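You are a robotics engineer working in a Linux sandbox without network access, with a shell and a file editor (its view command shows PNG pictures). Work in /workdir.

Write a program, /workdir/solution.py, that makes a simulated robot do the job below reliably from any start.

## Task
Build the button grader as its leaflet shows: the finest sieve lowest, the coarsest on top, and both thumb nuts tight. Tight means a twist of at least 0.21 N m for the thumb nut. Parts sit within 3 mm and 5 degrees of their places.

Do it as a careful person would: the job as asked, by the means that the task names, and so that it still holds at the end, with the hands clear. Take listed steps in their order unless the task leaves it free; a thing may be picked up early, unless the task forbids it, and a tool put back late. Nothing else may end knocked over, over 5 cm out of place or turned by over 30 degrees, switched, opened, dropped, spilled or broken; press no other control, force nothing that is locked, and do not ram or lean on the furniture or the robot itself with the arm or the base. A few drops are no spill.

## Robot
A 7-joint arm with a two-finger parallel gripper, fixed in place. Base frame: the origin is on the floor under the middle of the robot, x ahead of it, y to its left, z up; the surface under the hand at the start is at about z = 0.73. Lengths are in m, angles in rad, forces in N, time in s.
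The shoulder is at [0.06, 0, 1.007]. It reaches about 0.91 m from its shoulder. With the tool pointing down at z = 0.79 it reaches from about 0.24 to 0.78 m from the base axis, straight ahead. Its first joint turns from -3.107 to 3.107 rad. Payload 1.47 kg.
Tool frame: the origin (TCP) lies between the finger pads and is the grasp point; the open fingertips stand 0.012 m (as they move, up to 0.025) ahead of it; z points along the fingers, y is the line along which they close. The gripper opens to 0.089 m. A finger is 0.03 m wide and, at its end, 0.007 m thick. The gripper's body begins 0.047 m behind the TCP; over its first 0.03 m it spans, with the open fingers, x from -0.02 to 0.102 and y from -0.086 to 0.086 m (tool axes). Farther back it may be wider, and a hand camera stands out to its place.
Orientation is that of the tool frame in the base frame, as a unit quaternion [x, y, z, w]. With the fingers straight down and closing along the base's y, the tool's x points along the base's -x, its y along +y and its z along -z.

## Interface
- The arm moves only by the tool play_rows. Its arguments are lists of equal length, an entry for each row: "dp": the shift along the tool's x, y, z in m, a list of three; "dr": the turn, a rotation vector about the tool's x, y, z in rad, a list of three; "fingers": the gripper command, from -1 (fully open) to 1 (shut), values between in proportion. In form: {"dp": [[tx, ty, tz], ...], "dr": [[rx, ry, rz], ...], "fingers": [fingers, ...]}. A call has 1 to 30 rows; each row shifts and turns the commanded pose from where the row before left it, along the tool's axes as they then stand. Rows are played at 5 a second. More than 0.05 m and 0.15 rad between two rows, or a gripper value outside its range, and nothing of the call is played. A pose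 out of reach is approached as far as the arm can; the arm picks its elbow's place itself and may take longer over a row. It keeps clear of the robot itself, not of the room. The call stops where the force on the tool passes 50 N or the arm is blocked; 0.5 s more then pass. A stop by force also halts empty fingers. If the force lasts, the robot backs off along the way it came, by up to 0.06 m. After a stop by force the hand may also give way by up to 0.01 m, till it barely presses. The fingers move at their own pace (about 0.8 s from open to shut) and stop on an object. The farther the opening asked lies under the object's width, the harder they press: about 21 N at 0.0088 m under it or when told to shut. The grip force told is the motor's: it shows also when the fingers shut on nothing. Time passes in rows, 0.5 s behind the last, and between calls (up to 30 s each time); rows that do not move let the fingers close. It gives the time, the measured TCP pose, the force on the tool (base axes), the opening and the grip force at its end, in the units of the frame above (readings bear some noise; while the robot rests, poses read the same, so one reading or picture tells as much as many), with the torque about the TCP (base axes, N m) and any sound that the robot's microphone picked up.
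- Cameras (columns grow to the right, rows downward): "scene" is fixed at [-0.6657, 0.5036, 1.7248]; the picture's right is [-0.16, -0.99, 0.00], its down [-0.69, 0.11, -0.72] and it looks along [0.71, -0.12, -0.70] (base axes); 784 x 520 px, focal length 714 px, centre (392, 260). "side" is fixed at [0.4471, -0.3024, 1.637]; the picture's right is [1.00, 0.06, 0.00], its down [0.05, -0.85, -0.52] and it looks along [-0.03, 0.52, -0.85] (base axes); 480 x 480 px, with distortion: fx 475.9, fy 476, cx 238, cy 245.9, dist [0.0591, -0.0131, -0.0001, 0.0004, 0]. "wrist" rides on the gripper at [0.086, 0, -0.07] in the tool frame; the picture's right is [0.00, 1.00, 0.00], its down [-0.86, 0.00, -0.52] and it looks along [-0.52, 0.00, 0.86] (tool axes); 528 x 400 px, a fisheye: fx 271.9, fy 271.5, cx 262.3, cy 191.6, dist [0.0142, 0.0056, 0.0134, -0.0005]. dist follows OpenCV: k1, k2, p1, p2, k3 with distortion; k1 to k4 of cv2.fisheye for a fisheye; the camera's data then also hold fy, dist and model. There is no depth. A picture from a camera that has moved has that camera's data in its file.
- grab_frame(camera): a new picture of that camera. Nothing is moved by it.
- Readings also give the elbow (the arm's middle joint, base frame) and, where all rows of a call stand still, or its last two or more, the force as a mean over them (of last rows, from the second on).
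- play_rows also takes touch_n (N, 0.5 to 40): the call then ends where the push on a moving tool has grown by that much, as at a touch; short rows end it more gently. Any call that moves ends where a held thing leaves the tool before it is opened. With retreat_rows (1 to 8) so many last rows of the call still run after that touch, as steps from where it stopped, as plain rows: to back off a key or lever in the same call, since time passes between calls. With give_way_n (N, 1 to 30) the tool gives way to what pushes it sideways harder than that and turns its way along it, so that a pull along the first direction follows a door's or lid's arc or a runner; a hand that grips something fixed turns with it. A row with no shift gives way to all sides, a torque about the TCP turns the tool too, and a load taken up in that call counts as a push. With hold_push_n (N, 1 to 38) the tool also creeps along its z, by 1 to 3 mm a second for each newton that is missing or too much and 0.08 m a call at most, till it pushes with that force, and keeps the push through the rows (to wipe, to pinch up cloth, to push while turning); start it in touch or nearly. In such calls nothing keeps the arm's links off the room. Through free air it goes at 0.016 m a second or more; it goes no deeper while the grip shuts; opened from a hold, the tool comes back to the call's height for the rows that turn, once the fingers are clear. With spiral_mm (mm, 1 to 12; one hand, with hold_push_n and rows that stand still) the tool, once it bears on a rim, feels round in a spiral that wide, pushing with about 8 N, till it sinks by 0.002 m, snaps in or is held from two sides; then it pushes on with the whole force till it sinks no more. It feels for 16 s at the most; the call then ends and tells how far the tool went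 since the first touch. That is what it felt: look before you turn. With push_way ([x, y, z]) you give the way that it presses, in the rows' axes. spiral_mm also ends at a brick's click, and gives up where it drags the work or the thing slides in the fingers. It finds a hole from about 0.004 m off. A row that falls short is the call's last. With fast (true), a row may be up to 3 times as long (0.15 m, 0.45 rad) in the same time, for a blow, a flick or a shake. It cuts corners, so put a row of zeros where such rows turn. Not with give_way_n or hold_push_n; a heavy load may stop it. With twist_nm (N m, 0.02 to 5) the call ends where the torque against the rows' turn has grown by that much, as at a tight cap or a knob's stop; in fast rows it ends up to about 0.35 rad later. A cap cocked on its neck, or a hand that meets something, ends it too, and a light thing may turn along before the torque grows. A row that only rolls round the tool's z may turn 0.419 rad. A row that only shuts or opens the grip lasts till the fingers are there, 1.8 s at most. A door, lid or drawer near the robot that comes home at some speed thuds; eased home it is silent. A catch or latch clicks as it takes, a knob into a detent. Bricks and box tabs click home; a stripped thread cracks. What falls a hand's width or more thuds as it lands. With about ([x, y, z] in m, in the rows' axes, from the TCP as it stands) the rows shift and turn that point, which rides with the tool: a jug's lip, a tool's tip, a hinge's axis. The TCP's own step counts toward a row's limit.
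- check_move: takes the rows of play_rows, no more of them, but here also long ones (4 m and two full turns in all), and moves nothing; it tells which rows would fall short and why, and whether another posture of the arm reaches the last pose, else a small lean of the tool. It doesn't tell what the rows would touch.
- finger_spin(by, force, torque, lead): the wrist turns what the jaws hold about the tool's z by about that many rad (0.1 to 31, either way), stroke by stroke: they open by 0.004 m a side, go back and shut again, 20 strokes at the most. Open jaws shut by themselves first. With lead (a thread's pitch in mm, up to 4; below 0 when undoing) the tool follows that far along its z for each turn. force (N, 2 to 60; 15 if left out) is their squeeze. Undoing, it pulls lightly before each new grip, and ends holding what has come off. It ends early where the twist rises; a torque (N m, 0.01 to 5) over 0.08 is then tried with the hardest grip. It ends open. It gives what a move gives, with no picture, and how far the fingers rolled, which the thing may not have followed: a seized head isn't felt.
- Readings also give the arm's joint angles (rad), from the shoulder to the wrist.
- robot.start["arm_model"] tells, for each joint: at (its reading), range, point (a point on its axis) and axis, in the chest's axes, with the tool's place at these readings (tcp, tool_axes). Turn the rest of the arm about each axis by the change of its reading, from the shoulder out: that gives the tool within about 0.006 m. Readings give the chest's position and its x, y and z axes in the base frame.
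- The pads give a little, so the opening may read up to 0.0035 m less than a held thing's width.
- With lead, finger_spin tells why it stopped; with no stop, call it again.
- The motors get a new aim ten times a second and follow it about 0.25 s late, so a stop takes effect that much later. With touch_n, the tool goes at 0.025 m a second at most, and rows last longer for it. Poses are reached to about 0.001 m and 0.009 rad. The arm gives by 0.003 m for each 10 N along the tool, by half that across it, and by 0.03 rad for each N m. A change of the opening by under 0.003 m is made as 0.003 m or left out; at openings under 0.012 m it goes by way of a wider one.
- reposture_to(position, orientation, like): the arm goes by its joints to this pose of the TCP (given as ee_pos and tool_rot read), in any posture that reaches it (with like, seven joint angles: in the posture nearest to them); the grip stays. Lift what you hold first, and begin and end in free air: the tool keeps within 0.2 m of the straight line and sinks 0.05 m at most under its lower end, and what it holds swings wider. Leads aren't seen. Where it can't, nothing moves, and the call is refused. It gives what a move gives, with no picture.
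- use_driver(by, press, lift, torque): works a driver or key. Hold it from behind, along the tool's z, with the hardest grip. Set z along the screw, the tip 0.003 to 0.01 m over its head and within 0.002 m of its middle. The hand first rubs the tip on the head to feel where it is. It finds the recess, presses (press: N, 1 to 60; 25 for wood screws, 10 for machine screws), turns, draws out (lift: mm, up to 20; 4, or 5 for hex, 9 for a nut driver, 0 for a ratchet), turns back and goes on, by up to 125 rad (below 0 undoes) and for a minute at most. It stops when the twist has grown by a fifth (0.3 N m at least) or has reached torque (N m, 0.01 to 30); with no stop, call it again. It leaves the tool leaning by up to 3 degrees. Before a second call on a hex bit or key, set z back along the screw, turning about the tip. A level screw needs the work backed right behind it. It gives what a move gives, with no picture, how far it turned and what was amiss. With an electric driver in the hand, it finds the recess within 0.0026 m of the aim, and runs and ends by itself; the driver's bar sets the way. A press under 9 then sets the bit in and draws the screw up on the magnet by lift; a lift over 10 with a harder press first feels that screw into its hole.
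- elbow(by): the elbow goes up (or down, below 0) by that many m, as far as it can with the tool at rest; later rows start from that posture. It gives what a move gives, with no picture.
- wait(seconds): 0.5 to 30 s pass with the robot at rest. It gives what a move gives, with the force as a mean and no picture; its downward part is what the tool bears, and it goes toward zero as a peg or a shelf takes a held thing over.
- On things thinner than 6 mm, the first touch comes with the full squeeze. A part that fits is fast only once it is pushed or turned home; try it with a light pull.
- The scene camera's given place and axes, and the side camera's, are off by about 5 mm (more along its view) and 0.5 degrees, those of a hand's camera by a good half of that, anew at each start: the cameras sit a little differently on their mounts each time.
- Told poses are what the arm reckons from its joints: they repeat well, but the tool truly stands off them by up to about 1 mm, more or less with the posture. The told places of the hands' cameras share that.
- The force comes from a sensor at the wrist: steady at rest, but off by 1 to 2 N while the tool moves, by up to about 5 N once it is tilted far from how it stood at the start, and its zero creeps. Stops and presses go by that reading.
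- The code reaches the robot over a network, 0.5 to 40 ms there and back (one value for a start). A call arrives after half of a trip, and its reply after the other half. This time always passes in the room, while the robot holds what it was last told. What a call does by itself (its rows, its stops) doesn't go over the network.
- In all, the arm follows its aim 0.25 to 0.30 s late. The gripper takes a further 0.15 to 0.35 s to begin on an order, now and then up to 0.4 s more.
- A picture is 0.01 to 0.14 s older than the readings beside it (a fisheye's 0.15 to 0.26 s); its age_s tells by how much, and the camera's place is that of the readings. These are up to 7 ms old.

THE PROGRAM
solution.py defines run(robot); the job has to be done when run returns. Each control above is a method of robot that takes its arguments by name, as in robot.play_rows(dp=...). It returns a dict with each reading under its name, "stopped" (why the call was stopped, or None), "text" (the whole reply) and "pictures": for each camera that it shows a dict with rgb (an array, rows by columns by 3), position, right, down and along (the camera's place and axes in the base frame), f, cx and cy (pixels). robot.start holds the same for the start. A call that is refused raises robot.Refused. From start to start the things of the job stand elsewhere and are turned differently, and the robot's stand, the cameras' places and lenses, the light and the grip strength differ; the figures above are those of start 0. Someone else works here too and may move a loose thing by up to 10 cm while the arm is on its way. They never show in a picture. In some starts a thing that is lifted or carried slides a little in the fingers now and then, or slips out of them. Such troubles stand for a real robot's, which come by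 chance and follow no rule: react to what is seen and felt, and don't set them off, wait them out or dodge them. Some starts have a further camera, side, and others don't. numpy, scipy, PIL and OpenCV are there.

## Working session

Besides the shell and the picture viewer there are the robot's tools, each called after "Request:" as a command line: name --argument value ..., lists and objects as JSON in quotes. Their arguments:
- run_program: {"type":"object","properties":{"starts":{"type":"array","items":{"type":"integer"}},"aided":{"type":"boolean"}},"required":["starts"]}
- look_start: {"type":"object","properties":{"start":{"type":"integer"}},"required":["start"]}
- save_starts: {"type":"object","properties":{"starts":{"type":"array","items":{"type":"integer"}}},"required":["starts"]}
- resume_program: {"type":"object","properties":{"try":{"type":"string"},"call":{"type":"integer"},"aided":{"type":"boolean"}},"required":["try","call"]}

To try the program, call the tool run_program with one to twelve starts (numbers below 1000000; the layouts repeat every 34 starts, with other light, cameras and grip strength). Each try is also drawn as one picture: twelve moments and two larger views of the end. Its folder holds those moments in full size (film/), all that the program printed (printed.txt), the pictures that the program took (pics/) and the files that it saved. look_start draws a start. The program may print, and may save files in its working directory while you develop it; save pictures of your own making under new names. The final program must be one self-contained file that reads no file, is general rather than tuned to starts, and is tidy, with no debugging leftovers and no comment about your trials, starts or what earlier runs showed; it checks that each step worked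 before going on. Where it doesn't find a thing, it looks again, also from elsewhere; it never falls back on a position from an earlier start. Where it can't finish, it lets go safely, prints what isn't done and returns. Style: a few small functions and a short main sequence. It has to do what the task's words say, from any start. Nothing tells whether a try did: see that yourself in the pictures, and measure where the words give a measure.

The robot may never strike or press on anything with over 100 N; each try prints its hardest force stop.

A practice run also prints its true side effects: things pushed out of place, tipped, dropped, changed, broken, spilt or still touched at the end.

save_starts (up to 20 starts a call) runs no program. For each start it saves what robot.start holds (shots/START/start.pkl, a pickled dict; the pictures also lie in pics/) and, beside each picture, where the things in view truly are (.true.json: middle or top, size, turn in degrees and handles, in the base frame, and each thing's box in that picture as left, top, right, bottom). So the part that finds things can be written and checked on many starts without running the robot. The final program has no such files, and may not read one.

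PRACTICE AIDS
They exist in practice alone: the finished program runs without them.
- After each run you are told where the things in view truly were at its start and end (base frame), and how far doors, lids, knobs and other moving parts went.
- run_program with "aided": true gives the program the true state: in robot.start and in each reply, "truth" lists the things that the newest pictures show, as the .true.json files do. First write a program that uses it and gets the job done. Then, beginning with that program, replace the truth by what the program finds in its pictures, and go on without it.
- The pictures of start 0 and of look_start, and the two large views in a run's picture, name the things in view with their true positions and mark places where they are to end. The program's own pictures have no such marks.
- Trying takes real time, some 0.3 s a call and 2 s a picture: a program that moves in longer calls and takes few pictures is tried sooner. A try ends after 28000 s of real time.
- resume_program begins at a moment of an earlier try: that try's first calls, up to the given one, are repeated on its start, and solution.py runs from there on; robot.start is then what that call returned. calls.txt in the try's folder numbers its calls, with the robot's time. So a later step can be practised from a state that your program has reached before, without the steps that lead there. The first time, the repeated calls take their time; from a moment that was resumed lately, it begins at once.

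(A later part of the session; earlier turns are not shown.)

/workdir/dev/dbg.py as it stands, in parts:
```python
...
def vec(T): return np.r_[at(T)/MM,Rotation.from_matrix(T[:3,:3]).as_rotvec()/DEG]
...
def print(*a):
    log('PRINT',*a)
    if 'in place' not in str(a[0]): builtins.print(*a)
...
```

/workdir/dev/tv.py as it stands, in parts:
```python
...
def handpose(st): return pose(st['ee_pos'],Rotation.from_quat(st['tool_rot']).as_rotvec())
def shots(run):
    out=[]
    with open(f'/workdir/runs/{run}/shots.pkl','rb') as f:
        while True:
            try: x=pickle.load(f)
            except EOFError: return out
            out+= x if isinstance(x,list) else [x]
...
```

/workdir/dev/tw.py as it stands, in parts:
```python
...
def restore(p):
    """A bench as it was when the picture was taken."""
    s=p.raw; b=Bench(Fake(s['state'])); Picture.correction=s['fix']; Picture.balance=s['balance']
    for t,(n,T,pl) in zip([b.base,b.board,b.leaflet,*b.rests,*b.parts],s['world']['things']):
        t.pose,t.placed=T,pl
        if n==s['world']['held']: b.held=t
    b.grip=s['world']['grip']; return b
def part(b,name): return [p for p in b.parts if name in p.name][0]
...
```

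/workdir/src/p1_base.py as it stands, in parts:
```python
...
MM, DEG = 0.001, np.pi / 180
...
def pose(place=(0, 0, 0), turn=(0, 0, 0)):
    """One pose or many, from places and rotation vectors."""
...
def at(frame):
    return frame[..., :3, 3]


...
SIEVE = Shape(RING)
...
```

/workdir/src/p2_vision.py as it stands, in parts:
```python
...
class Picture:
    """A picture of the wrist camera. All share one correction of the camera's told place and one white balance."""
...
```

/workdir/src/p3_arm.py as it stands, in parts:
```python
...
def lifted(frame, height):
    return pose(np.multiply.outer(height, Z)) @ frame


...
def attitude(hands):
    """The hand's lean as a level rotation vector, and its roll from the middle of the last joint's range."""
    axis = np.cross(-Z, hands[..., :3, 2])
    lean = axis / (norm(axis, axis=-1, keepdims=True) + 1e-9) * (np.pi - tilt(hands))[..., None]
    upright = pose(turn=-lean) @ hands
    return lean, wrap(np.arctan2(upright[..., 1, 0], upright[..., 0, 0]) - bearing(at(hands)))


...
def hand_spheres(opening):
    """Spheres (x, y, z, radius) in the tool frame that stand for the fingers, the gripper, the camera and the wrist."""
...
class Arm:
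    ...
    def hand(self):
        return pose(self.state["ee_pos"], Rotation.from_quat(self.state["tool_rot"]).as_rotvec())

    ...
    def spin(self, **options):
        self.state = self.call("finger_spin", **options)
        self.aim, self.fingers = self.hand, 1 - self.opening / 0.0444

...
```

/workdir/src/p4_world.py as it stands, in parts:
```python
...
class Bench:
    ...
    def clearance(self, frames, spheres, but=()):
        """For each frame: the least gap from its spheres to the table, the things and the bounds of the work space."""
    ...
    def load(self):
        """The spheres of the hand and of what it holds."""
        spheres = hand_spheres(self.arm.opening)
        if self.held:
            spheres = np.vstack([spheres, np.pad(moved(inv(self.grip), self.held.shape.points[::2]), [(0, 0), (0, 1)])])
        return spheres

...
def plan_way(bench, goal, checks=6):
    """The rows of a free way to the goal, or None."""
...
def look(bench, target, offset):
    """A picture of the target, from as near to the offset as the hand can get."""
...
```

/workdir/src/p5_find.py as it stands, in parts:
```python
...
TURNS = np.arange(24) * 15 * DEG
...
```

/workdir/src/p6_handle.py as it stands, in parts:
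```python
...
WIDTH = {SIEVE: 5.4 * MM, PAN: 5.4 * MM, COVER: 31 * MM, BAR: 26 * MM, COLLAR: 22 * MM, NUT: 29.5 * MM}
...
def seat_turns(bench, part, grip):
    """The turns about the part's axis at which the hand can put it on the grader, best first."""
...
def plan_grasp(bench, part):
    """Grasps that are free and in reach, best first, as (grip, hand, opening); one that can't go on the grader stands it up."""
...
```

```bash
cd /workdir/dev; cat > u15.py <<'E'
from tw import *
def pic(S,k):
    s=S[k]; p=Picture(s['pictures']['wrist'],handpose(s['state']),s['state']['width']); p.raw=s; p.truth=s['truth']; return p
S=shots('037_start216')
for k in (22,26,37):
    b=restore(pic(S,k)); pt=part(b,'blue'); pt.keyed=True; b.arm.fingers=0
    o=plan_grasp(b,pt); out=[]
    for g,h,op in o[:6]:
        hands=b.base.pose@pt.seat@g; sp=hand_spheres(WIDTH[SIEVE]+.02)
        out.append((round(np.arctan2(g[1,3],g[0,3])/DEG),len(seat_turns(b,pt,g)),round(float(min(b.clearance(lifted(hands,np.array([.027,.015])),sp,[pt]))/MM),1),round(float(attitude(hands)[1]),2),round(float(attitude(h)[1]),2)))
    print(k,S[k]['tag'],len(o),out)
    b=restore(pic(S,k+2)); 
S=shots('037_start209'); p=pic(S,57); b=restore(p); pt=part(b,'green'); print(S[57]['tag'],S[58]['tag'],vec(b.arm.hand),b.clearance(b.arm.hand[None],b.load()))
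pt.pose=part(restore(pic(S,58)),'green').pose
def travel(bench,goals):
    print(len(goals),[(vec(g)[:3].round().tolist(),plan_way(bench,g) is not None) for g in goals[:4]])
b.arm.picture=lambda:0
for side in pt.pose@spin(TURNS[::6]): print(side[:3,:3]@[0,-.16,.17]); look(b,at(pt.pose),side[:3,:3]@[0,-.16,.17])
E
python u15.py; sed -n '/c250 p56/,/c261/p' ../runs/037_start209/log.txt | grep -v "^      " | cut -c1-160
```

```text
22 close_on 100 [(75, 1, 10.8, 1.43, 1.05), (-90, 1, 18.3, 1.7, 1.22), (90, 1, 18.1, 1.67, 1.29), (-75, 1, 10.8, 1.98, 1.51), (105, 1, 10.8, -1.23, -1.62), (90, 1, 18.1, -1.47, -1.85)]
26 close_on 100 [(75, 1, 10.8, 1.43, -0.01), (-90, 1, 18.3, 1.7, 0.01), (90, 1, 18.1, 1.67, 0.25), (-75, 1, 10.8, 1.98, 0.28), (75, 1, 10.8, 1.43, -0.0), (-90, 1, 18.3, 1.7, 0.0)]
37 close_on 100 [(-75, 1, 10.8, 1.99, -0.02), (90, 1, 18.1, 1.68, -0.05), (-90, 1, 18.3, 1.7, -0.28), (75, 1, 10.8, 1.44, -0.31), (-75, 1, 10.8, 1.99, -0.03), (90, 1, 18.1, 1.68, -0.04)]
look overview [352.3  -46.7  915.3  -98.89 139.41   9.1 ] [0.09]
[-0.12  0.16  0.12]
[c250 p56 cpu75]      q find_grader None 0.44
[c250 p56 cpu75] find_grader at [500.1 -49.9 739. ] tilt 0.0 yaw -90.1 | err [   0.1    0.1 -107. ] ttilt 0 tyaw -90.0
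[c250 p56 cpu77]      q spot green 0.23
[c250 p56 cpu78]      q spot green 0.50
[c250 p56 cpu78]      q spot yellow 0.56
[c250 p56 cpu79]      q spot yellow 0.12
[c250 p56 cpu79]      q spot orange 0.55
[c250 p56 cpu80]      q spot red 0.53
[c250 p56 cpu81]      q spot black 0.65
[c250 p56 cpu82]      q spot black 0.13
[c250 p56 cpu83]      q spot black 0.48
[c250 p56 cpu83]      q spot_bar None 0.46
[c250 p56 cpu84] survey 
[c251 p56 cpu84]    repo  stop: None pos [ 441.5 -349.5 1034. ] F [0.2 0.4 0.3] Mz -0.020 w 18.9 t 426.6 
[c252 p56 cpu84]    repo  stop: None pos [ 441.4 -349.6 1034.4] F [ 0.6  0.  -0.2] Mz 0.010 w 18.9 t 427.6 
[c259 p58 cpu87]      q measure green 0.51
[c259 p58 cpu87] label_turn None
[c260 p58 cpu87]    repo  stop: None pos [352.  -46.7 914.9] F [0.4 0.3 0. ] Mz 0.000 w 18.9 t 444.5 
[c260 p58 cpu87] examine TROUBLE no free way
[c260 p58 cpu87] PRINT green sieve: no free way; looking again
[c264 p59 cpu87]    repo  stop: None pos [ 440.   222.5 1029.2] F [0.4 0.4 0. ] Mz -0.020 w 18.9 t 450.8 
[c268 p60 cpu87]    repo  stop: None pos [ 450.4  -70.4 1029.9] F [0.2 0.7 0.4] Mz -0.040 w 18.9 t 454.9 
[c271 p61 cpu88]      q find_grader None 0.46
[c271 p61 cpu88] find_grader at [499.9 -49.7 739. ] tilt 0.0 yaw -90.0 | err [  -0.1    0.3 -107. ] ttilt 0 tyaw -90.0
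[c271 p61 cpu90]      q spot green 0.18
[c271 p61 cpu91]      q spot green 0.25
[c271 p61 cpu91]      q spot yellow 0.57
[c271 p61 cpu92]      q spot yellow 0.00
[c271 p61 cpu93]      q spot orange 0.58
[c271 p61 cpu94]      q spot red 0.52
[c271 p61 cpu94]      q spot black 0.65
[c271 p61 cpu95]      q spot black 0.26
[c271 p61 cpu96]      q spot black 0.43
[c271 p61 cpu97]      q spot_bar None 0.48
[c271 p61 cpu98] survey 
[c272 p61 cpu98]    repo  stop: None pos [ 458.6 -333.3 1029.9] F [0.  0.5 0.2] Mz -0.030 w 18.9 t 469.3 
[c273 p61 cpu98]    repo  stop: None pos [ 458.6 -333.2 1029.9] F [0.2 0.6 0.3] Mz -0.030 w 18.9 t 470.1 
[c274 p61 cpu98]    repo  stop: None pos [ 458.6 -333.2 1029.9] F [0.3 0.6 0. ] Mz -0.030 w 18.9 t 470.8 
[c281 p63 cpu100]      q measure green 0.54
[c281 p63 cpu101] label_turn None
[c284 p64 cpu101] label_turn None
[c287 p65 cpu101] label_turn None
[c291 p66 cpu101] label_turn None
[c294 p67 cpu101] label_turn None
[c294 p67 cpu101] examine green sieve at [422.4 -45.2 783.3] tilt 53.1 yaw 172.5 | err [ 0.4 -0.2  0.3] ttilt 54 tyaw -94.0
[c294 p67 cpu101] close_on TROUBLE there is no room to take it
[c294 p67 cpu101] PRINT green sieve: there is no room to take it
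[c294 p67 cpu101] recover 
[c301 p69 cpu104]      q measure green 0.53
[c301 p69 cpu104] label_turn None
[c301 p69 cpu104] examine TROUBLE no free way
[c301 p69 cpu104] PRINT green sieve: no free way; looking again
[c305 p70 cpu104]    repo  stop: None pos [ 451.4  230.8 1033.8] F [0.4 0.6 0.2] Mz -0.040 w 18.9 t 524.4 
[c311 p72 cpu106]      q find_grader None 0.47
[c311 p72 cpu106] find_grader at [500.1 -49.5 739. ] tilt 0.0 yaw -90.0 | err [   0.1    0.5 -107. ] ttilt 0 tyaw -90.0
[c311 p72 cpu107]      q spot green 0.22
[c311 p72 cpu108]      q spot green 0.24
[c311 p72 cpu109]      q spot yellow 0.54
[c311 p72 cpu110]      q spot yellow 0.12
[c311 p72 cpu110]      q spot orange 0.56
[c311 p72 cpu111]      q spot red 0.50
[c311 p72 cpu112]      q spot black 0.63
[c311 p72 cpu113]      q spot black 0.11
[c311 p72 cpu114]      q spot black 0.44
[c311 p72 cpu115]      q spot_bar None 0.48
[c311 p72 cpu116] survey 
[c312 p72 cpu116]    repo  stop: None pos [ 456.6 -368.9 1032.7] F [0.1 0.4 0.2] Mz -0.020 w 18.9 t 543.6 
[c313 p72 cpu116]    repo  stop: None pos [ 456.7 -368.7 1032.9] F [0.1 0.5 0. ] Mz -0.030 w 18.9 t 545.4 
[c314 p72 cpu116]    repo  stop: None pos [ 456.7 -368.7 1032.9] F [-0.1  0.5  0.1] Mz -0.030 w 18.9 t 547.1 
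[c320 p74 cpu118]      q measure green 0.54
[c320 p74 cpu119] label_turn None
[c320 p74 cpu119] examine TROUBLE no free way
[c320 p74 cpu119] PRINT green sieve: no free way; looking again
[c324 p75 cpu119]    repo  stop: None pos [ 449.8  230.4 1025.8] F [0.4 0.9 0.4] Mz -0.050 w 18.9 t 567.9 
[c328 p76 cpu119]    repo  stop: None pos [ 466.1  -56.8 1025.9] F [0.3 0.3 0.4] Mz -0.010 w 18.9 t 572.0 
[c331 p77 cpu120]      q find_grader None 0.45
[c331 p77 cpu120] find_grader at [499.9 -49.7 739. ] tilt 0.0 yaw -90.0 | err [  -0.1    0.3 -107. ] ttilt 0 tyaw -90.0
[c331 p77 cpu122]      q spot green 0.30
[c331 p77 cpu123]      q spot green 0.52
[c331 p77 cpu124]      q spot yellow 0.56
[c331 p77 cpu124]      q spot yellow 0.00
[c331 p77 cpu125]      q spot orange 0.57
[c331 p77 cpu126]      q spot red 0.50
[c331 p77 cpu127]      q spot black 0.66
[c331 p77 cpu127]      q spot black 0.15
[c331 p77 cpu128]      q spot black 0.12
[c331 p77 cpu129]      q spot black 0.43
[c331 p77 cpu129]      q spot_bar None 0.48
[c331 p77 cpu130] survey 
[c332 p77 cpu130]    repo  stop: None pos [ 435.1 -325.4 1024.4] F [0.3 0.3 0.2] Mz -0.020 w 18.9 t 587.6 
[c339 p79 cpu133]      q measure green 0.53
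[c339 p79 cpu133] label_turn None
[c340 p79 cpu133]    repo  stop: None pos [376.7 -63.6 906.6] F [ 0.6 -0.1  0.4] Mz 0.020 w 18.9 t 605.6 
[c340 p79 cpu133] examine TROUBLE no free way
[c340 p79 cpu133] PRINT green sieve: no free way; looking again
[c344 p80 cpu133]    repo  stop: None pos [ 512.2 -330.4 1033.1] F [0.2 0.5 0.1] Mz -0.040 w 18.9 t 612.6 
[c345 p80 cpu133]    repo  stop: None pos [ 512.3 -330.4 1033.1] F [0.2 0.4 0.3] Mz -0.030 w 18.9 t 613.8 
[c346 p80 cpu133]    repo  stop: None pos [ 512.3 -330.4 1033.1] F [0.2 0.4 0.2] Mz -0.030 w 18.9 t 615.0 
[c352 p82 cpu135]      q find_grader None 0.42
[c352 p82 cpu135] find_grader at [500.  -49.8 739. ] tilt 0.0 yaw -90.1 | err [  -0.     0.2 -107. ] ttilt 0 tyaw -90.0
[c352 p82 cpu136]      q spot green 0.21
[c352 p82 cpu137]      q spot green 0.48
[c352 p82 cpu138]      q spot yellow 0.53
[c352 p82 cpu138]      q spot yellow 0.09
[c352 p82 cpu139]      q spot orange 0.39
[c352 p82 cpu140]      q spot red 0.54
[c352 p82 cpu141]      q spot black 0.60
[c352 p82 cpu141]      q spot black 0.15
[c352 p82 cpu142]      q spot black 0.08
[c352 p82 cpu143]      q spot black 0.41
[c352 p82 cpu143]      q spot_bar None 0.46
[c352 p82 cpu145] survey 
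[c353 p82 cpu145]    repo  stop: None pos [ 470.9  272.6 1028.5] F [0.3 0.7 0.4] Mz -0.040 w 18.9 t 633.7 
[c354 p82 cpu145]    repo  stop: None pos [ 470.6  272.7 1028.8] F [0.5 0.2 0.5] Mz -0.010 w 18.9 t 634.5 
[c361 p84 cpu147]      q measure green 0.53
[c361 p84 cpu148] label_turn None
[c362 p84 cpu148]    repo  stop: None pos [327.4 -53.2 915. ] F [ 0.3 -0.1  0.2] Mz -0.020 w 18.9 t 651.4 
[c362 p84 cpu148] examine TROUBLE no free way
[c362 p84 cpu148] PRINT green sieve: no free way; looking again
[c366 p85 cpu148]    repo  stop: None pos [ 535.5 -389.9 1032.7] F [0.4 0.6 0.6] Mz -0.050 w 18.9 t 658.2 
[c370 p86 cpu148]    repo  stop: None pos [ 517.   -81.4 1024.4] F [0.3 0.3 0.5] Mz -0.020 w 18.9 t 662.6 
[c373 p87 cpu149]      q find_grader None 0.49
[c373 p87 cpu149] find_grader at [499.8 -49.5 739. ] tilt 0.0 yaw -89.9 | err [  -0.2    0.5 -107. ] ttilt 0 tyaw -90.0
[c373 p87 cpu150]      q spot green 0.13
[c373 p87 cpu151]      q spot green 0.12
[c373 p87 cpu152]      q spot yellow 0.48
[c373 p87 cpu152]      q spot yellow 0.07
[c373 p87 cpu153]      q spot orange 0.53
[c373 p87 cpu154]      q spot orange 0.34
[c373 p87 cpu155]      q spot red 0.55
[c373 p87 cpu156]      q spot black 0.57
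[c373 p87 cpu156]      q spot black 0.26
[c373 p87 cpu156]      q spot black 0.10
[c373 p87 cpu157]      q spot_bar None 0.49
[c373 p87 cpu158] survey 
[c374 p87 cpu158]    repo  stop: None pos [ 497.8  266.  1019.2] F [0.4 0.6 0.7] Mz -0.040 w 18.9 t 677.5 
[c375 p87 cpu158]    repo  stop: None pos [ 497.7  266.  1019.1] F [0.3 0.5 0.8] Mz -0.030 w 18.9 t 678.4 
[c376 p87 cpu158]    repo  stop: None pos [ 497.7  265.9 1018.9] F [0.3 0.5 0.7] Mz -0.030 w 18.9 t 679.2 
[c383 p89 cpu161]      q measure green 0.26
[c383 p89 cpu161] label_turn 3.141592653589793
[c383 p89 cpu161] examine green sieve at [431.3 -47.6 765.7] tilt 29.4 yaw -7.6 | err [  9.3  -2.6 -17.3] ttilt 54 tyaw -94.0
[c385 p89 cpu161]    repo  stop: None pos [341.1 -71.1 861.6] F [0.4 0.1 0.1] Mz -0.020 w 35.8 t 698.6 
[c389 p90 cpu161]      q close_on green 0.17
[c389 p90 cpu161] close_on TROUBLE it has moved
[c389 p90 cpu161] PRINT green sieve: it has moved
[c391 p90 cpu161] recover 
[c397 p92 cpu164]      q measure green 0.52
[c397 p92 cpu165] label_turn None
[c398 p92 cpu165]    repo  stop: None pos [370.3  80.3 849.5] F [0.  0.  0.2] Mz -0.020 w 35.8 t 721.8 
[c399 p92 cpu165]    repo  stop: None pos [370.3  80.3 849.5] F [ 0.2 -0.1  0.3] Mz -0.030 w 35.8 t 723.0 
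[c400 p92 cpu165]    repo  stop: None pos [370.3  80.3 849.5] F [ 0.2 -0.2  0.2] Mz -0.040 w 35.8 t 724.2 
[c400 p92 cpu165] examine TROUBLE no free way
[c400 p92 cpu165] PRINT green sieve: no free way; looking again
[c401 p92 cpu165]    repo  stop: None pos [370.3  80.3 849.5] F [ 0.1 -0.2  0.4] Mz -0.030 w 35.8 t 725.4 
[c402 p92 cpu165]    repo  stop: None pos [370.3  80.3 849.5] F [ 0.  -0.1  0.2] Mz -0.020 w 35.8 t 726.6 
[c403 p92 cpu165]    repo  stop: None pos [370.3  80.3 849.5] F [ 0.1 -0.2  0.2] Mz -0.030 w 35.8 t 727.9 
[c407 p93 cpu165]    repo  stop: None pos [ 456.   231.2 1029.1] F [0.1 0.4 0.3] Mz -0.020 w 35.8 t 735.1 
[c413 p95 cpu166]      q find_grader None 0.45
[c413 p95 cpu166] find_grader at [500.  -49.7 739. ] tilt 0.0 yaw -90.0 | err [   0.     0.3 -107. ] ttilt 0 tyaw -90.0
[c413 p95 cpu168]      q spot green 0.24
[c413 p95 cpu170]      q spot green 0.23
[c413 p95 cpu171]      q spot yellow 0.54
[c413 p95 cpu172]      q spot yellow 0.12
[c413 p95 cpu173]      q spot orange 0.56
[c413 p95 cpu174]      q spot red 0.50
[c413 p95 cpu175]      q spot black 0.62
[c413 p95 cpu175]      q spot black 0.15
[c413 p95 cpu176]      q spot black 0.06
[c413 p95 cpu177]      q spot black 0.39
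[c413 p95 cpu178]      q spot_bar None 0.47
[c413 p95 cpu179] survey 
[c414 p95 cpu179]    repo  stop: None pos [ 461.  -366.7 1028.6] F [0.  0.4 0.2] Mz -0.020 w 35.8 t 757.7 
[c415 p95 cpu179]    repo  stop: None pos [ 461.2 -366.4 1028.7] F [0.4 0.3 0.3] Mz -0.010 w 35.8 t 759.3 
[c416 p95 cpu179]    repo  stop: None pos [ 461.2 -366.4 1028.7] F [0.1 0.4 0.4] Mz -0.020 w 35.8 t 760.9 
[c422 p97 cpu183]      q measure green 0.54
[c422 p97 cpu183] label_turn None
[c422 p97 cpu183] examine TROUBLE no free way
[c422 p97 cpu183] PRINT green sieve: no free way; looking again
[c426 p98 cpu183]    repo  stop: None pos [ 475.8  232.1 1034.3] F [0.2 0.5 0.5] Mz -0.030 w 35.8 t 782.4 
[c432 p100 cpu184]      q find_grader None 0.42
[c432 p100 cpu184] find_grader at [499.9 -49.8 739. ] tilt 0.0 yaw -90.0 | err [  -0.1    0.2 -107. ] ttilt 0 tyaw -90.0
[c432 p100 cpu186]      q spot green 0.24
[c432 p100 cpu188]      q spot green 0.17
[c432 p100 cpu189]      q spot yellow 0.51
[c432 p100 cpu189]      q spot yellow 0.14
[c432 p100 cpu190]      q spot orange 0.59
[c432 p100 cpu191]      q spot red 0.53
[c432 p100 cpu192]      q spot black 0.53
[c432 p100 cpu192]      q spot black 0.34
[c432 p100 cpu193]      q spot_bar None 0.49
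[c432 p100 cpu194] survey 
[c433 p100 cpu194]    repo  stop: None pos [ 477.4 -317.6 1026.3] F [0.1 0.4 0.7] Mz -0.020 w 35.8 t 800.4 
[c434 p100 cpu194]    repo  stop: None pos [ 477.4 -317.7 1026.4] F [0.3 0.5 0.4] Mz -0.030 w 35.8 t 801.8 
[c440 p102 cpu197]      q measure green 0.52
[c440 p102 cpu197] label_turn None
[c441 p102 cpu197]    repo  stop: None pos [336.4 -46.8 880.3] F [0.5 0.1 0.2] Mz 0.000 w 35.8 t 817.4 
[c444 p103 cpu197] label_turn None
[c445 p103 cpu197]    repo  stop: None pos [341.8 -57.2 892.9] F [0.5 0.1 0.5] Mz 0.030 w 35.8 t 824.7 
[c449 p104 cpu197] label_turn None
[c450 p104 cpu197]    repo  stop: None pos [ 390.6 -101.2  892.7] F [0.3 0.3 0.5] Mz 0.000 w 35.8 t 834.6 
[c454 p105 cpu197] label_turn None
[c455 p105 cpu197]    repo  stop: None pos [415.9  60.4 906.3] F [0.  0.5 0.3] Mz -0.030 w 35.8 t 846.5 
[c458 p106 cpu197] label_turn None
[c458 p106 cpu197] examine green sieve at [422.4 -45.1 783.6] tilt 53.3 yaw 172.3 | err [ 0.4 -0.1  0.6] ttilt 54 tyaw -94.0
[c458 p106 cpu197] close_on TROUBLE there is no room to take it
[c458 p106 cpu197] PRINT green sieve: there is no room to take it
[c458 p106 cpu197] recover 
[c465 p108 cpu200]      q measure green 0.52
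[c465 p108 cpu200] label_turn None
[c465 p108 cpu201] examine TROUBLE no free way
[c465 p108 cpu201] PRINT green sieve: no free way; looking again
[c469 p109 cpu201]    repo  stop: None pos [ 453.1  221.4 1032.7] F [-0.2  0.4  0.4] Mz -0.030 w 35.8 t 870.5 
[c475 p111 cpu202]      q find_grader None 0.44
[c475 p111 cpu202] find_grader at [500.  -49.3 739. ] tilt 0.0 yaw -89.9 | err [   0.     0.7 -107. ] ttilt 0 tyaw -90.0
[c475 p111 cpu203]      q spot green 0.23
[c475 p111 cpu204]      q spot green 0.49
[c475 p111 cpu205]      q spot yellow 0.56
[c475 p111 cpu205]      q spot yellow 0.11
[c475 p111 cpu206]      q spot orange 0.38
[c475 p111 cpu207]      q spot red 0.53
[c475 p111 cpu208]      q spot black 0.65
[c475 p111 cpu208]      q spot black 0.47
[c475 p111 cpu209]      q spot black 0.40
[c475 p111 cpu210]      q spot_bar None 0.49
[c475 p111 cpu210] survey 
[c476 p111 cpu210]    repo  stop: None pos [ 462.9 -337.9 1029. ] F [0.  0.3 0.4] Mz -0.020 w 35.8 t 887.5 
[c477 p111 cpu210]    repo  stop: None pos [ 462.8 -338.2 1028.7] F [0.3 0.4 0.5] Mz -0.020 w 35.8 t 888.8 
[c478 p111 cpu210]    repo  stop: None pos [ 462.8 -338.2 1028.9] F [0.2 0.4 0.4] Mz -0.020 w 35.8 t 889.7 
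[c485 p113 cpu214]      q measure green 0.53
[c485 p113 cpu214] label_turn None
[c485 p113 cpu214] examine TROUBLE no free way
[c485 p113 cpu214] PRINT green sieve: no free way; looking again
[c489 p114 cpu214]    repo  stop: None pos [ 443.   267.8 1025.6] F [0.1 0.3 0.5] Mz -0.010 w 35.8 t 912.1 
[c495 p116 cpu215]      q find_grader None 0.45
[c495 p116 cpu215] find_grader at [499.9 -49.6 739. ] tilt 0.0 yaw -89.9 | err [  -0.1    0.4 -107. ] ttilt 0 tyaw -90.0
< truncated lines 241-290 >
...] examine TROUBLE no free way
[c549 p129 cpu249] PRINT green sieve: no free way; looking again
[c553 p130 cpu249]    repo  stop: None pos [ 435.5 -355.  1036.6] F [0.1 0.1 0.2] Mz -0.010 w 35.8 t 1046.2 
[c559 p132 cpu250]      q find_grader None 0.41
[c559 p132 cpu250] find_grader at [500.2 -49.4 739. ] tilt 0.0 yaw -89.8 | err [   0.2    0.6 -107. ] ttilt 0 tyaw -90.0
[c559 p132 cpu251]      q spot green 0.25
[c559 p132 cpu253]      q spot green 0.48
[c559 p132 cpu253]      q spot yellow 0.56
[c559 p132 cpu254]      q spot yellow 0.00
[c559 p132 cpu255]      q spot orange 0.55
[c559 p132 cpu256]      q spot red 0.52
[c559 p132 cpu256]      q spot black 0.64
[c559 p132 cpu257]      q spot black 0.12
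[c559 p132 cpu258]      q spot black 0.44
[c559 p132 cpu259]      q spot_bar None 0.49
[c559 p132 cpu260] survey 
[c560 p132 cpu260]    repo  stop: None pos [ 445.   237.6 1027. ] F [0.4 0.4 0.4] Mz -0.020 w 35.8 t 1064.4 
[c567 p134 cpu263]      q measure green 0.53
[c567 p134 cpu263] label_turn None
[c568 p134 cpu263]    repo  stop: None pos [331.7 -41.9 897.8] F [ 0.4 -0.1  0.5] Mz -0.010 w 35.8 t 1081.3 
[c571 p135 cpu263] label_turn None
[c572 p135 cpu263]    repo  stop: None pos [295.3 -83.8 871.2] F [0.4 0.1 0.6] Mz 0.040 w 35.8 t 1085.5 
[c575 p136 cpu263] label_turn None
[c579 p137 cpu264] label_turn None
[c582 p138 cpu264] label_turn None
[c582 p138 cpu264] examine green sieve at [421.7 -45.4 783.4] tilt 53.8 yaw 172.3 | err [-0.3 -0.4  0.4] ttilt 54 tyaw -94.0
[c582 p138 cpu264] close_on TROUBLE there is no room to take it
[c582 p138 cpu264] PRINT green sieve: there is no room to take it
[c582 p138 cpu264] recover 
[c583 p138 cpu264]    repo  stop: None pos [ 369.3 -126.4  918.2] F [ 0.4 -0.2  0.6] Mz 0.030 w 35.8 t 1103.1 
[c590 p140 cpu268]      q measure green 0.53
[c590 p140 cpu268] label_turn None
[c591 p140 cpu268]    repo  stop: None pos [344.7 -52.2 901.7] F [0.3 0.  0.8] Mz 0.010 w 35.8 t 1118.6 
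[c594 p141 cpu268] label_turn None
[c595 p141 cpu268]    repo  stop: None pos [378.1  -4.9 918.5] F [ 0.4 -0.2  0.3] Mz 0.000 w 35.8 t 1122.1 
[c598 p142 cpu268] label_turn None
[c602 p143 cpu268] label_turn None
[c603 p143 cpu268]    repo  stop: None pos [399.7  18.7 889.7] F [0.4 0.2 0.4] Mz -0.020 w 35.8 t 1135.2 
[c606 p144 cpu269] label_turn None
[c606 p144 cpu269] examine green sieve at [422.  -45.3 783.6] tilt 53.4 yaw 172.3 | err [-0.  -0.3  0.6] ttilt 54 tyaw -94.0
[c606 p144 cpu269] close_on TROUBLE there is no room to take it
[c606 p144 cpu269] PRINT green sieve: there is no room to take it
[c606 p144 cpu269] recover 
[c613 p146 cpu271]      q measure green 0.52
[c613 p146 cpu272] label_turn None
[c613 p146 cpu272] examine TROUBLE no free way
[c613 p146 cpu272] PRINT green sieve: no free way; looking again
[c622 p149 cpu273]      q find_grader None 0.44
[c622 p149 cpu273] find_grader at [500.  -49.3 739. ] tilt 0.0 yaw -89.9 | err [   0.     0.7 -107. ] ttilt 0 tyaw -90.0
[c622 p149 cpu274]      q spot green 0.25
[c622 p149 cpu275]      q spot green 0.44
[c622 p149 cpu276]      q spot yellow 0.49
[c622 p149 cpu276]      q spot yellow 0.20
[c622 p149 cpu277]      q spot orange 0.58
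[c622 p149 cpu278]      q spot red 0.52
[c622 p149 cpu279]      q spot black 0.62
[c622 p149 cpu279]      q spot black 0.31
[c622 p149 cpu280]      q spot black 0.16
[c622 p149 cpu280]      q spot black 0.45
[c622 p149 cpu281]      q spot_bar None 0.48
[c622 p149 cpu282] survey 
[c623 p149 cpu282]    repo  stop: None pos [ 459.9  224.6 1030.8] F [0.5 0.4 0.2] Mz -0.010 w 35.8 t 1173.7 
[c630 p151 cpu285]      q measure green 0.53
[c630 p151 cpu285] label_turn None
[c633 p152 cpu285] label_turn None
[c634 p152 cpu285]    repo  stop: None pos [375.   25.2 907.2] F [0.3 0.  0.4] Mz -0.010 w 35.8 t 1193.1 
[c638 p153 cpu285] label_turn None
[c641 p154 cpu285] label_turn None
[c644 p155 cpu285] label_turn None
[c644 p155 cpu286] examine green sieve at [422.6 -45.2 783.3] tilt 53.3 yaw 172.2 | err [ 0.6 -0.2  0.3] ttilt 54 tyaw -94.0
[c644 p155 cpu286] close_on TROUBLE there is no room to take it
[c644 p155 cpu286] PRINT green sieve: there is no room to take it
[c644 p155 cpu286] recover 
[c645 p155 cpu286]    repo  stop: None pos [ 364.8 -118.2  915.5] F [0.5 0.  0.4] Mz 0.060 w 35.8 t 1212.5 
[c651 p157 cpu288]      q measure green 0.53
[c651 p157 cpu289] label_turn None
[c652 p157 cpu289]    repo  stop: None pos [339.1 -44.9 907.3] F [ 0.3 -0.1  0.4] Mz 0.020 w 35.8 t 1226.0 
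[c652 p157 cpu289] examine TROUBLE no free way
[c652 p157 cpu289] PRINT green sieve: no free way; looking again
[c656 p158 cpu289]    repo  stop: None pos [ 432.4  234.1 1032.9] F [0.4 0.2 0.5] Mz 0.010 w 35.8 t 1232.0 
[c662 p160 cpu290]      q find_grader None 0.44
[c662 p160 cpu290] find_grader at [500.1 -49.5 739. ] tilt 0.0 yaw -90.0 | err [   0.1    0.5 -107. ] ttilt 0 tyaw -90.0
[c662 p160 cpu291]      q spot green 0.23
[c662 p160 cpu292]      q spot green 0.23
[c662 p160 cpu293]      q spot yellow 0.51
[c662 p160 cpu293]      q spot yellow 0.06
[c662 p160 cpu294]      q spot orange 0.57
[c662 p160 cpu295]      q spot red 0.49
[c662 p160 cpu295]      q spot black 0.63
[c662 p160 cpu296]      q spot black 0.17
[c662 p160 cpu297]      q spot black 0.42
[c662 p160 cpu298]      q spot_bar None 0.49
[c662 p160 cpu298] survey 
[c663 p160 cpu298]    repo  stop: None pos [ 460.8 -357.1 1030.9] F [0.3 0.2 0.8] Mz 0.010 w 35.8 t 1249.7 
[c664 p160 cpu298]    repo  stop: None pos [ 460.6 -357.1 1030.9] F [0.3 0.1 0.7] Mz 0.010 w 35.8 t 1250.7 
[c665 p160 cpu298]    repo  stop: None pos [ 460.7 -357.2 1030.9] F [0.2 0.2 0.6] Mz 0.000 w 35.8 t 1251.6 
[c672 p162 cpu301]      q measure green 0.53
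[c672 p162 cpu301] label_turn None
[c672 p162 cpu301] examine TROUBLE no free way
[c672 p162 cpu301] PRINT green sieve: no free way; looking again
[c676 p163 cpu301]    repo  stop: None pos [ 477.8  226.4 1029. ] F [0.4 0.1 0.9] Mz 0.020 w 35.8 t 1273.5 
[c682 p165 cpu302]      q find_grader None 0.43
[c682 p165 cpu302] find_grader at [499.9 -49.4 739. ] tilt 0.0 yaw -89.9 | err [  -0.1    0.6 -107. ] ttilt 0 tyaw -90.0
[c682 p165 cpu304]      q spot green 0.23
[c682 p165 cpu305]      q spot green 0.51
[c682 p165 cpu306]      q spot yellow 0.54
[c682 p165 cpu306]      q spot yellow 0.11
[c682 p165 cpu307]      q spot orange 0.55
[c682 p165 cpu308]      q spot red 0.49
[c682 p165 cpu309]      q spot black 0.61
[c682 p165 cpu310]      q spot black 0.46
[c682 p165 cpu310]      q spot black 0.07
[c682 p165 cpu311]      q spot black 0.18
[c682 p165 cpu311]      q spot_bar None 0.49
[c682 p165 cpu312] survey 
[c683 p165 cpu312]    repo  stop: None pos [ 418.2 -386.6 1034. ] F [0.6 0.8 0.2] Mz -0.020 w 35.8 t 1291.8 
[c684 p165 cpu312]    repo  stop: None pos [ 418.3 -386.6 1034.1] F [0.2 0.2 0.5] Mz 0.010 w 35.8 t 1293.0 
[c685 p165 cpu312]    repo  stop: None pos [ 418.4 -386.5 1034.2] F [0.4 0.3 0.5] Mz 0.000 w 35.8 t 1294.0 
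[c692 p167 cpu315]      q measure green 0.51
[c692 p167 cpu315] label_turn None
[c693 p167 cpu315]    repo  stop: None pos [339.2 -48.4 905.7] F [ 0.6 -0.1  0.6] Mz 0.030 w 35.8 t 1310.8 
[c693 p167 cpu315] examine TROUBLE no free way
[c693 p167 cpu315] PRINT green sieve: no free way; looking again
[c697 p168 cpu315]    repo  stop: None pos [ 472.6  242.2 1018.2] F [0.1 0.3 0.6] Mz 0.000 w 35.8 t 1317.0 
[c703 p170 cpu317]      q find_grader None 0.42
[c703 p170 cpu317] find_grader at [499.9 -49.8 739. ] tilt 0.0 yaw -89.9 | err [  -0.1    0.2 -107. ] ttilt 0 tyaw -90.0
[c703 p170 cpu318]      q spot green 0.23
[c703 p170 cpu319]      q spot green 0.50
[c703 p170 cpu320]      q spot yellow 0.51
[c703 p170 cpu320]      q spot yellow 0.13
[c703 p170 cpu321]      q spot orange 0.55
[c703 p170 cpu322]      q spot red 0.49
[c703 p170 cpu322]      q spot black 0.62
[c703 p170 cpu323]      q spot black 0.25
[c703 p170 cpu323]      q spot black 0.08
[c703 p170 cpu324]      q spot black 0.45
[c703 p170 cpu325]      q spot_bar None 0.43
[c703 p170 cpu325] survey 
[c704 p170 cpu325]    repo  stop: None pos [ 487.9 -384.3 1017.7] F [0.2 0.3 0.5] Mz 0.000 w 35.8 t 1335.8 
[c705 p170 cpu325]    repo  stop: None pos [ 488.  -384.5 1018.1] F [0.2 0.3 0.4] Mz 0.000 w 35.8 t 1337.3 
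[c712 p172 cpu328]      q measure green 0.53
[c712 p172 cpu328] label_turn None
[c713 p172 cpu328]    repo  stop: None pos [361.7 -56.8 903.7] F [ 0.2 -0.1  0.6] Mz 0.030 w 35.8 t 1354.3 
[c717 p173 cpu328] label_turn None
[c721 p174 cpu328] label_turn None
[c725 p175 cpu329] label_turn None
[c728 p176 cpu329] label_turn None
[c728 p176 cpu329] examine green sieve at [422.2 -44.9 783.6] tilt 53.1 yaw 172.4 | err [0.2 0.1 0.6] ttilt 54 tyaw -94.0
[c728 p176 cpu329] close_on TROUBLE there is no room to take it
[c728 p176 cpu329] PRINT green sieve: there is no room to take it
[c728 p176 cpu329] recover 
[c729 p176 cpu329]    repo  stop: None pos [ 374.4 -126.9  918.2] F [ 0.6 -0.1  0.4] Mz 0.060 w 35.8 t 1382.8 
[c736 p178 cpu331]      q measure green 0.53
[c736 p178 cpu332] label_turn None
[c736 p178 cpu332] examine TROUBLE no free way
[c736 p178 cpu332] PRINT green sieve: no free way; looking again
[c740 p179 cpu332]    repo  stop: None pos [ 434.   240.8 1032.8] F [0.1 0.5 0.9] Mz 0.000 w 35.8 t 1402.4 
[c744 p180 cpu332]    repo  stop: None pos [ 437.9  -69.1 1032.3] F [0.4 0.4 0.6] Mz 0.000 w 35.8 t 1406.5 
[c747 p181 cpu333]      q find_grader None 0.45
[c747 p181 cpu333] find_grader at [500.1 -49.4 739. ] tilt 0.0 yaw -90.0 | err [   0.1    0.6 -107. ] ttilt 0 tyaw -90.0
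[c747 p181 cpu334]      q spot green 0.23
[c747 p181 cpu335]      q spot green 0.51
[c747 p181 cpu336]      q spot yellow 0.56
[c747 p181 cpu337]      q spot yellow 0.12
[c747 p181 cpu337]      q spot orange 0.58
[c747 p181 cpu338]      q spot red 0.54
[c747 p181 cpu339]      q spot black 0.63
[c747 p181 cpu340]      q spot black 0.22
[c747 p181 cpu340]      q spot black 0.42
[c747 p181 cpu341]      q spot_bar None 0.48
[c747 p181 cpu342] survey 
[c748 p181 cpu343]    repo  stop: None pos [ 463.7 -350.6 1032.2] F [0.  0.3 0.6] Mz 0.010 w 35.8 t 1421.3 
[c749 p181 cpu343]    repo  stop: None pos [ 463.7 -350.6 1032.2] F [0.1 0.2 0.6] Mz 0.010 w 35.8 t 1422.6 
[c750 p181 cpu343]    repo  stop: None pos [ 463.7 -350.6 1032.2] F [0.3 0.2 0.4] Mz 0.020 w 35.8 t 1423.8 
[c757 p183 cpu346]      q measure green 0.53
[c757 p183 cpu346] label_turn None
[c757 p183 cpu346] examine TROUBLE no free way
[c757 p183 cpu346] PRINT green sieve: no free way; looking again
[c761 p184 cpu346]    repo  stop: None pos [ 474.1  254.3 1029.2] F [0.2 0.4 0.5] Mz 0.000 w 35.8 t 1445.9 
[c767 p186 cpu347]      q find_grader None 0.43
[c767 p186 cpu347] find_grader at [499.9 -49.8 739. ] tilt 0.0 yaw -90.0 | err [  -0.1    0.2 -107. ] ttilt 0 tyaw -90.0
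[c767 p186 cpu349]      q spot green 0.24
[c767 p186 cpu350]      q spot green 0.50
[c767 p186 cpu351]      q spot yellow 0.53
[c767 p186 cpu351]      q spot yellow 0.05
[c767 p186 cpu352]      q spot orange 0.53
[c767 p186 cpu353]      q spot red 0.51
[c767 p186 cpu354]      q spot black 0.63
[c767 p186 cpu355]      q spot black 0.21
[c767 p186 cpu355]      q spot black 0.06
[c767 p186 cpu356]      q spot black 0.43
[c767 p186 cpu357]      q spot_bar None 0.49
[c767 p186 cpu358] survey 
[c768 p186 cpu359]    repo  stop: None pos [ 429.4 -389.9 1031.4] F [0.3 0.5 0.6] Mz 0.000 w 35.8 t 1466.8 
[c769 p186 cpu359]    repo  stop: None pos [ 429.4 -389.6 1031.6] F [0.3 0.5 0.6] Mz 0.000 w 35.8 t 1467.6 
[c770 p186 cpu359]    repo  stop: None pos [ 429.4 -389.6 1031.6] F [0.3 0.4 0.7] Mz 0.000 w 35.8 t 1468.5 
[c777 p188 cpu361]      q measure green 0.51
[c777 p188 cpu361] label_turn None
[c778 p188 cpu361]    repo  stop: None pos [347.8 -55.  902.4] F [ 0.4 -0.4  0.7] Mz 0.030 w 35.8 t 1485.1 
[c778 p188 cpu361] examine TROUBLE no free way
[c778 p188 cpu361] PRINT green sieve: no free way; looking again
[c782 p189 cpu362]    repo  stop: None pos [ 411.3 -342.6 1026.5] F [0.3 0.2 0.8] Mz 0.010 w 35.8 t 1491.7 
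[c783 p189 cpu362]    repo  stop: None pos [ 411.3 -342.5 1026.7] F [0.2 0.2 0.4] Mz 0.010 w 35.8 t 1492.6 
[c789 p191 cpu363]      q find_grader None 0.41
[c789 p191 cpu363] find_grader at [500.  -49.2 739. ] tilt 0.0 yaw -90.0 | err [   0.     0.8 -107. ] ttilt 0 tyaw -90.0
[c789 p191 cpu364]      q spot green 0.25
[c789 p191 cpu365]      q spot green 0.26
[c789 p191 cpu366]      q spot yellow 0.51
[c789 p191 cpu366]      q spot yellow 0.12
[c789 p191 cpu367]      q spot orange 0.42
[c789 p191 cpu368]      q spot red 0.54
[c789 p191 cpu369]      q spot black 0.62
[c789 p191 cpu369]      q spot black 0.14
[c789 p191 cpu370]      q spot black 0.16
[c789 p191 cpu370]      q spot_bar None 0.54
[c789 p191 cpu371] survey 
[c790 p191 cpu371]    repo  stop: None pos [ 446.4  185.7 1028.8] F [0.3 0.6 1.1] Mz -0.020 w 35.8 t 1509.5 
[c796 p193 cpu374]      q measure green 0.51
[c796 p193 cpu374] label_turn None
[c797 p193 cpu374]    repo  stop: None pos [341.1 -41.5 896.5] F [ 0.8 -0.2  0.8] Mz 0.010 w 35.8 t 1525.5 
[c797 p193 cpu374] examine TROUBLE no free way
[c797 p193 cpu374] PRINT green sieve: no free way; looking again
[c801 p194 cpu374]    repo  stop: None pos [ 472.9  269.  1039.8] F [0.2 0.4 0.9] Mz -0.010 w 35.8 t 1532.2 
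[c805 p195 cpu374]    repo  stop: None pos [ 438.2  -76.9 1031.6] F [0.3 0.4 0.8] Mz -0.010 w 35.8 t 1536.5 
[c808 p196 cpu375]      q find_grader None 0.45
[c808 p196 cpu375] find_grader at [499.8 -49.3 739. ] tilt 0.0 yaw -90.1 | err [  -0.2    0.7 -107. ] ttilt 0 tyaw -90.0
[c808 p196 cpu377]      q spot green 0.22
[c808 p196 cpu378]      q spot green 0.38
[c808 p196 cpu378]      q spot yellow 0.53
[c808 p196 cpu379]      q spot orange 0.45
[c808 p196 cpu380]      q spot red 0.54
[c808 p196 cpu381]      q spot red 0.15
[c808 p196 cpu381]      q spot black 0.59
[c808 p196 cpu382]      q spot black 0.19
[c808 p196 cpu382]      q spot black 0.18
[c808 p196 cpu383]      q spot black 0.18
[c808 p196 cpu384]      q spot_bar None 0.45
[c808 p196 cpu384] survey 
[c809 p196 cpu384]    repo  stop: None pos [ 488.5 -299.9 1029.2] F [0.3 0.4 0.8] Mz -0.010 w 35.8 t 1550.3 
[c810 p196 cpu384]    repo  stop: None pos [ 488.4 -300.2 1029.5] F [0.4 0.5 0.8] Mz -0.010 w 35.8 t 1551.1 
[c811 p196 cpu384]    repo  stop: None pos [ 488.4 -300.1 1029.5] F [0.3 0.6 0.8] Mz -0.020 w 35.8 t 1551.8 
[c818 p198 cpu387]      q measure green 0.53
[c818 p198 cpu387] label_turn None
[c818 p198 cpu387] examine TROUBLE no free way
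[c818 p198 cpu387] PRINT green sieve: no free way; looking again
[c818 p198 cpu387] PRINT Stopped, as it isn't to be found. Not done: green sieve, yellow sieve, orange sieve, red sieve, cover, clamp bar, right collar, left coTraceback (most recent call last):
  File "/workdir/dev/u15.py", line 18, in <module>
    for side in pt.pose@spin(TURNS[::6]): print(side[:3,:3]@[0,-.16,.17]); look(b,at(pt.pose),side[:3,:3]@[0,-.16,.17])
                                                                           ~~~~^^^^^^^^^^^^^^^^^^^^^^^^^^^^^^^^^^^^^^^^
  File "<string>", line 128, in look
  File "<string>", line 108, in travel
  File "<string>", line 169, in right_elbow
  File "<string>", line 94, in call
AttributeError: 'Fake' object has no attribute 'reposture_to'
```

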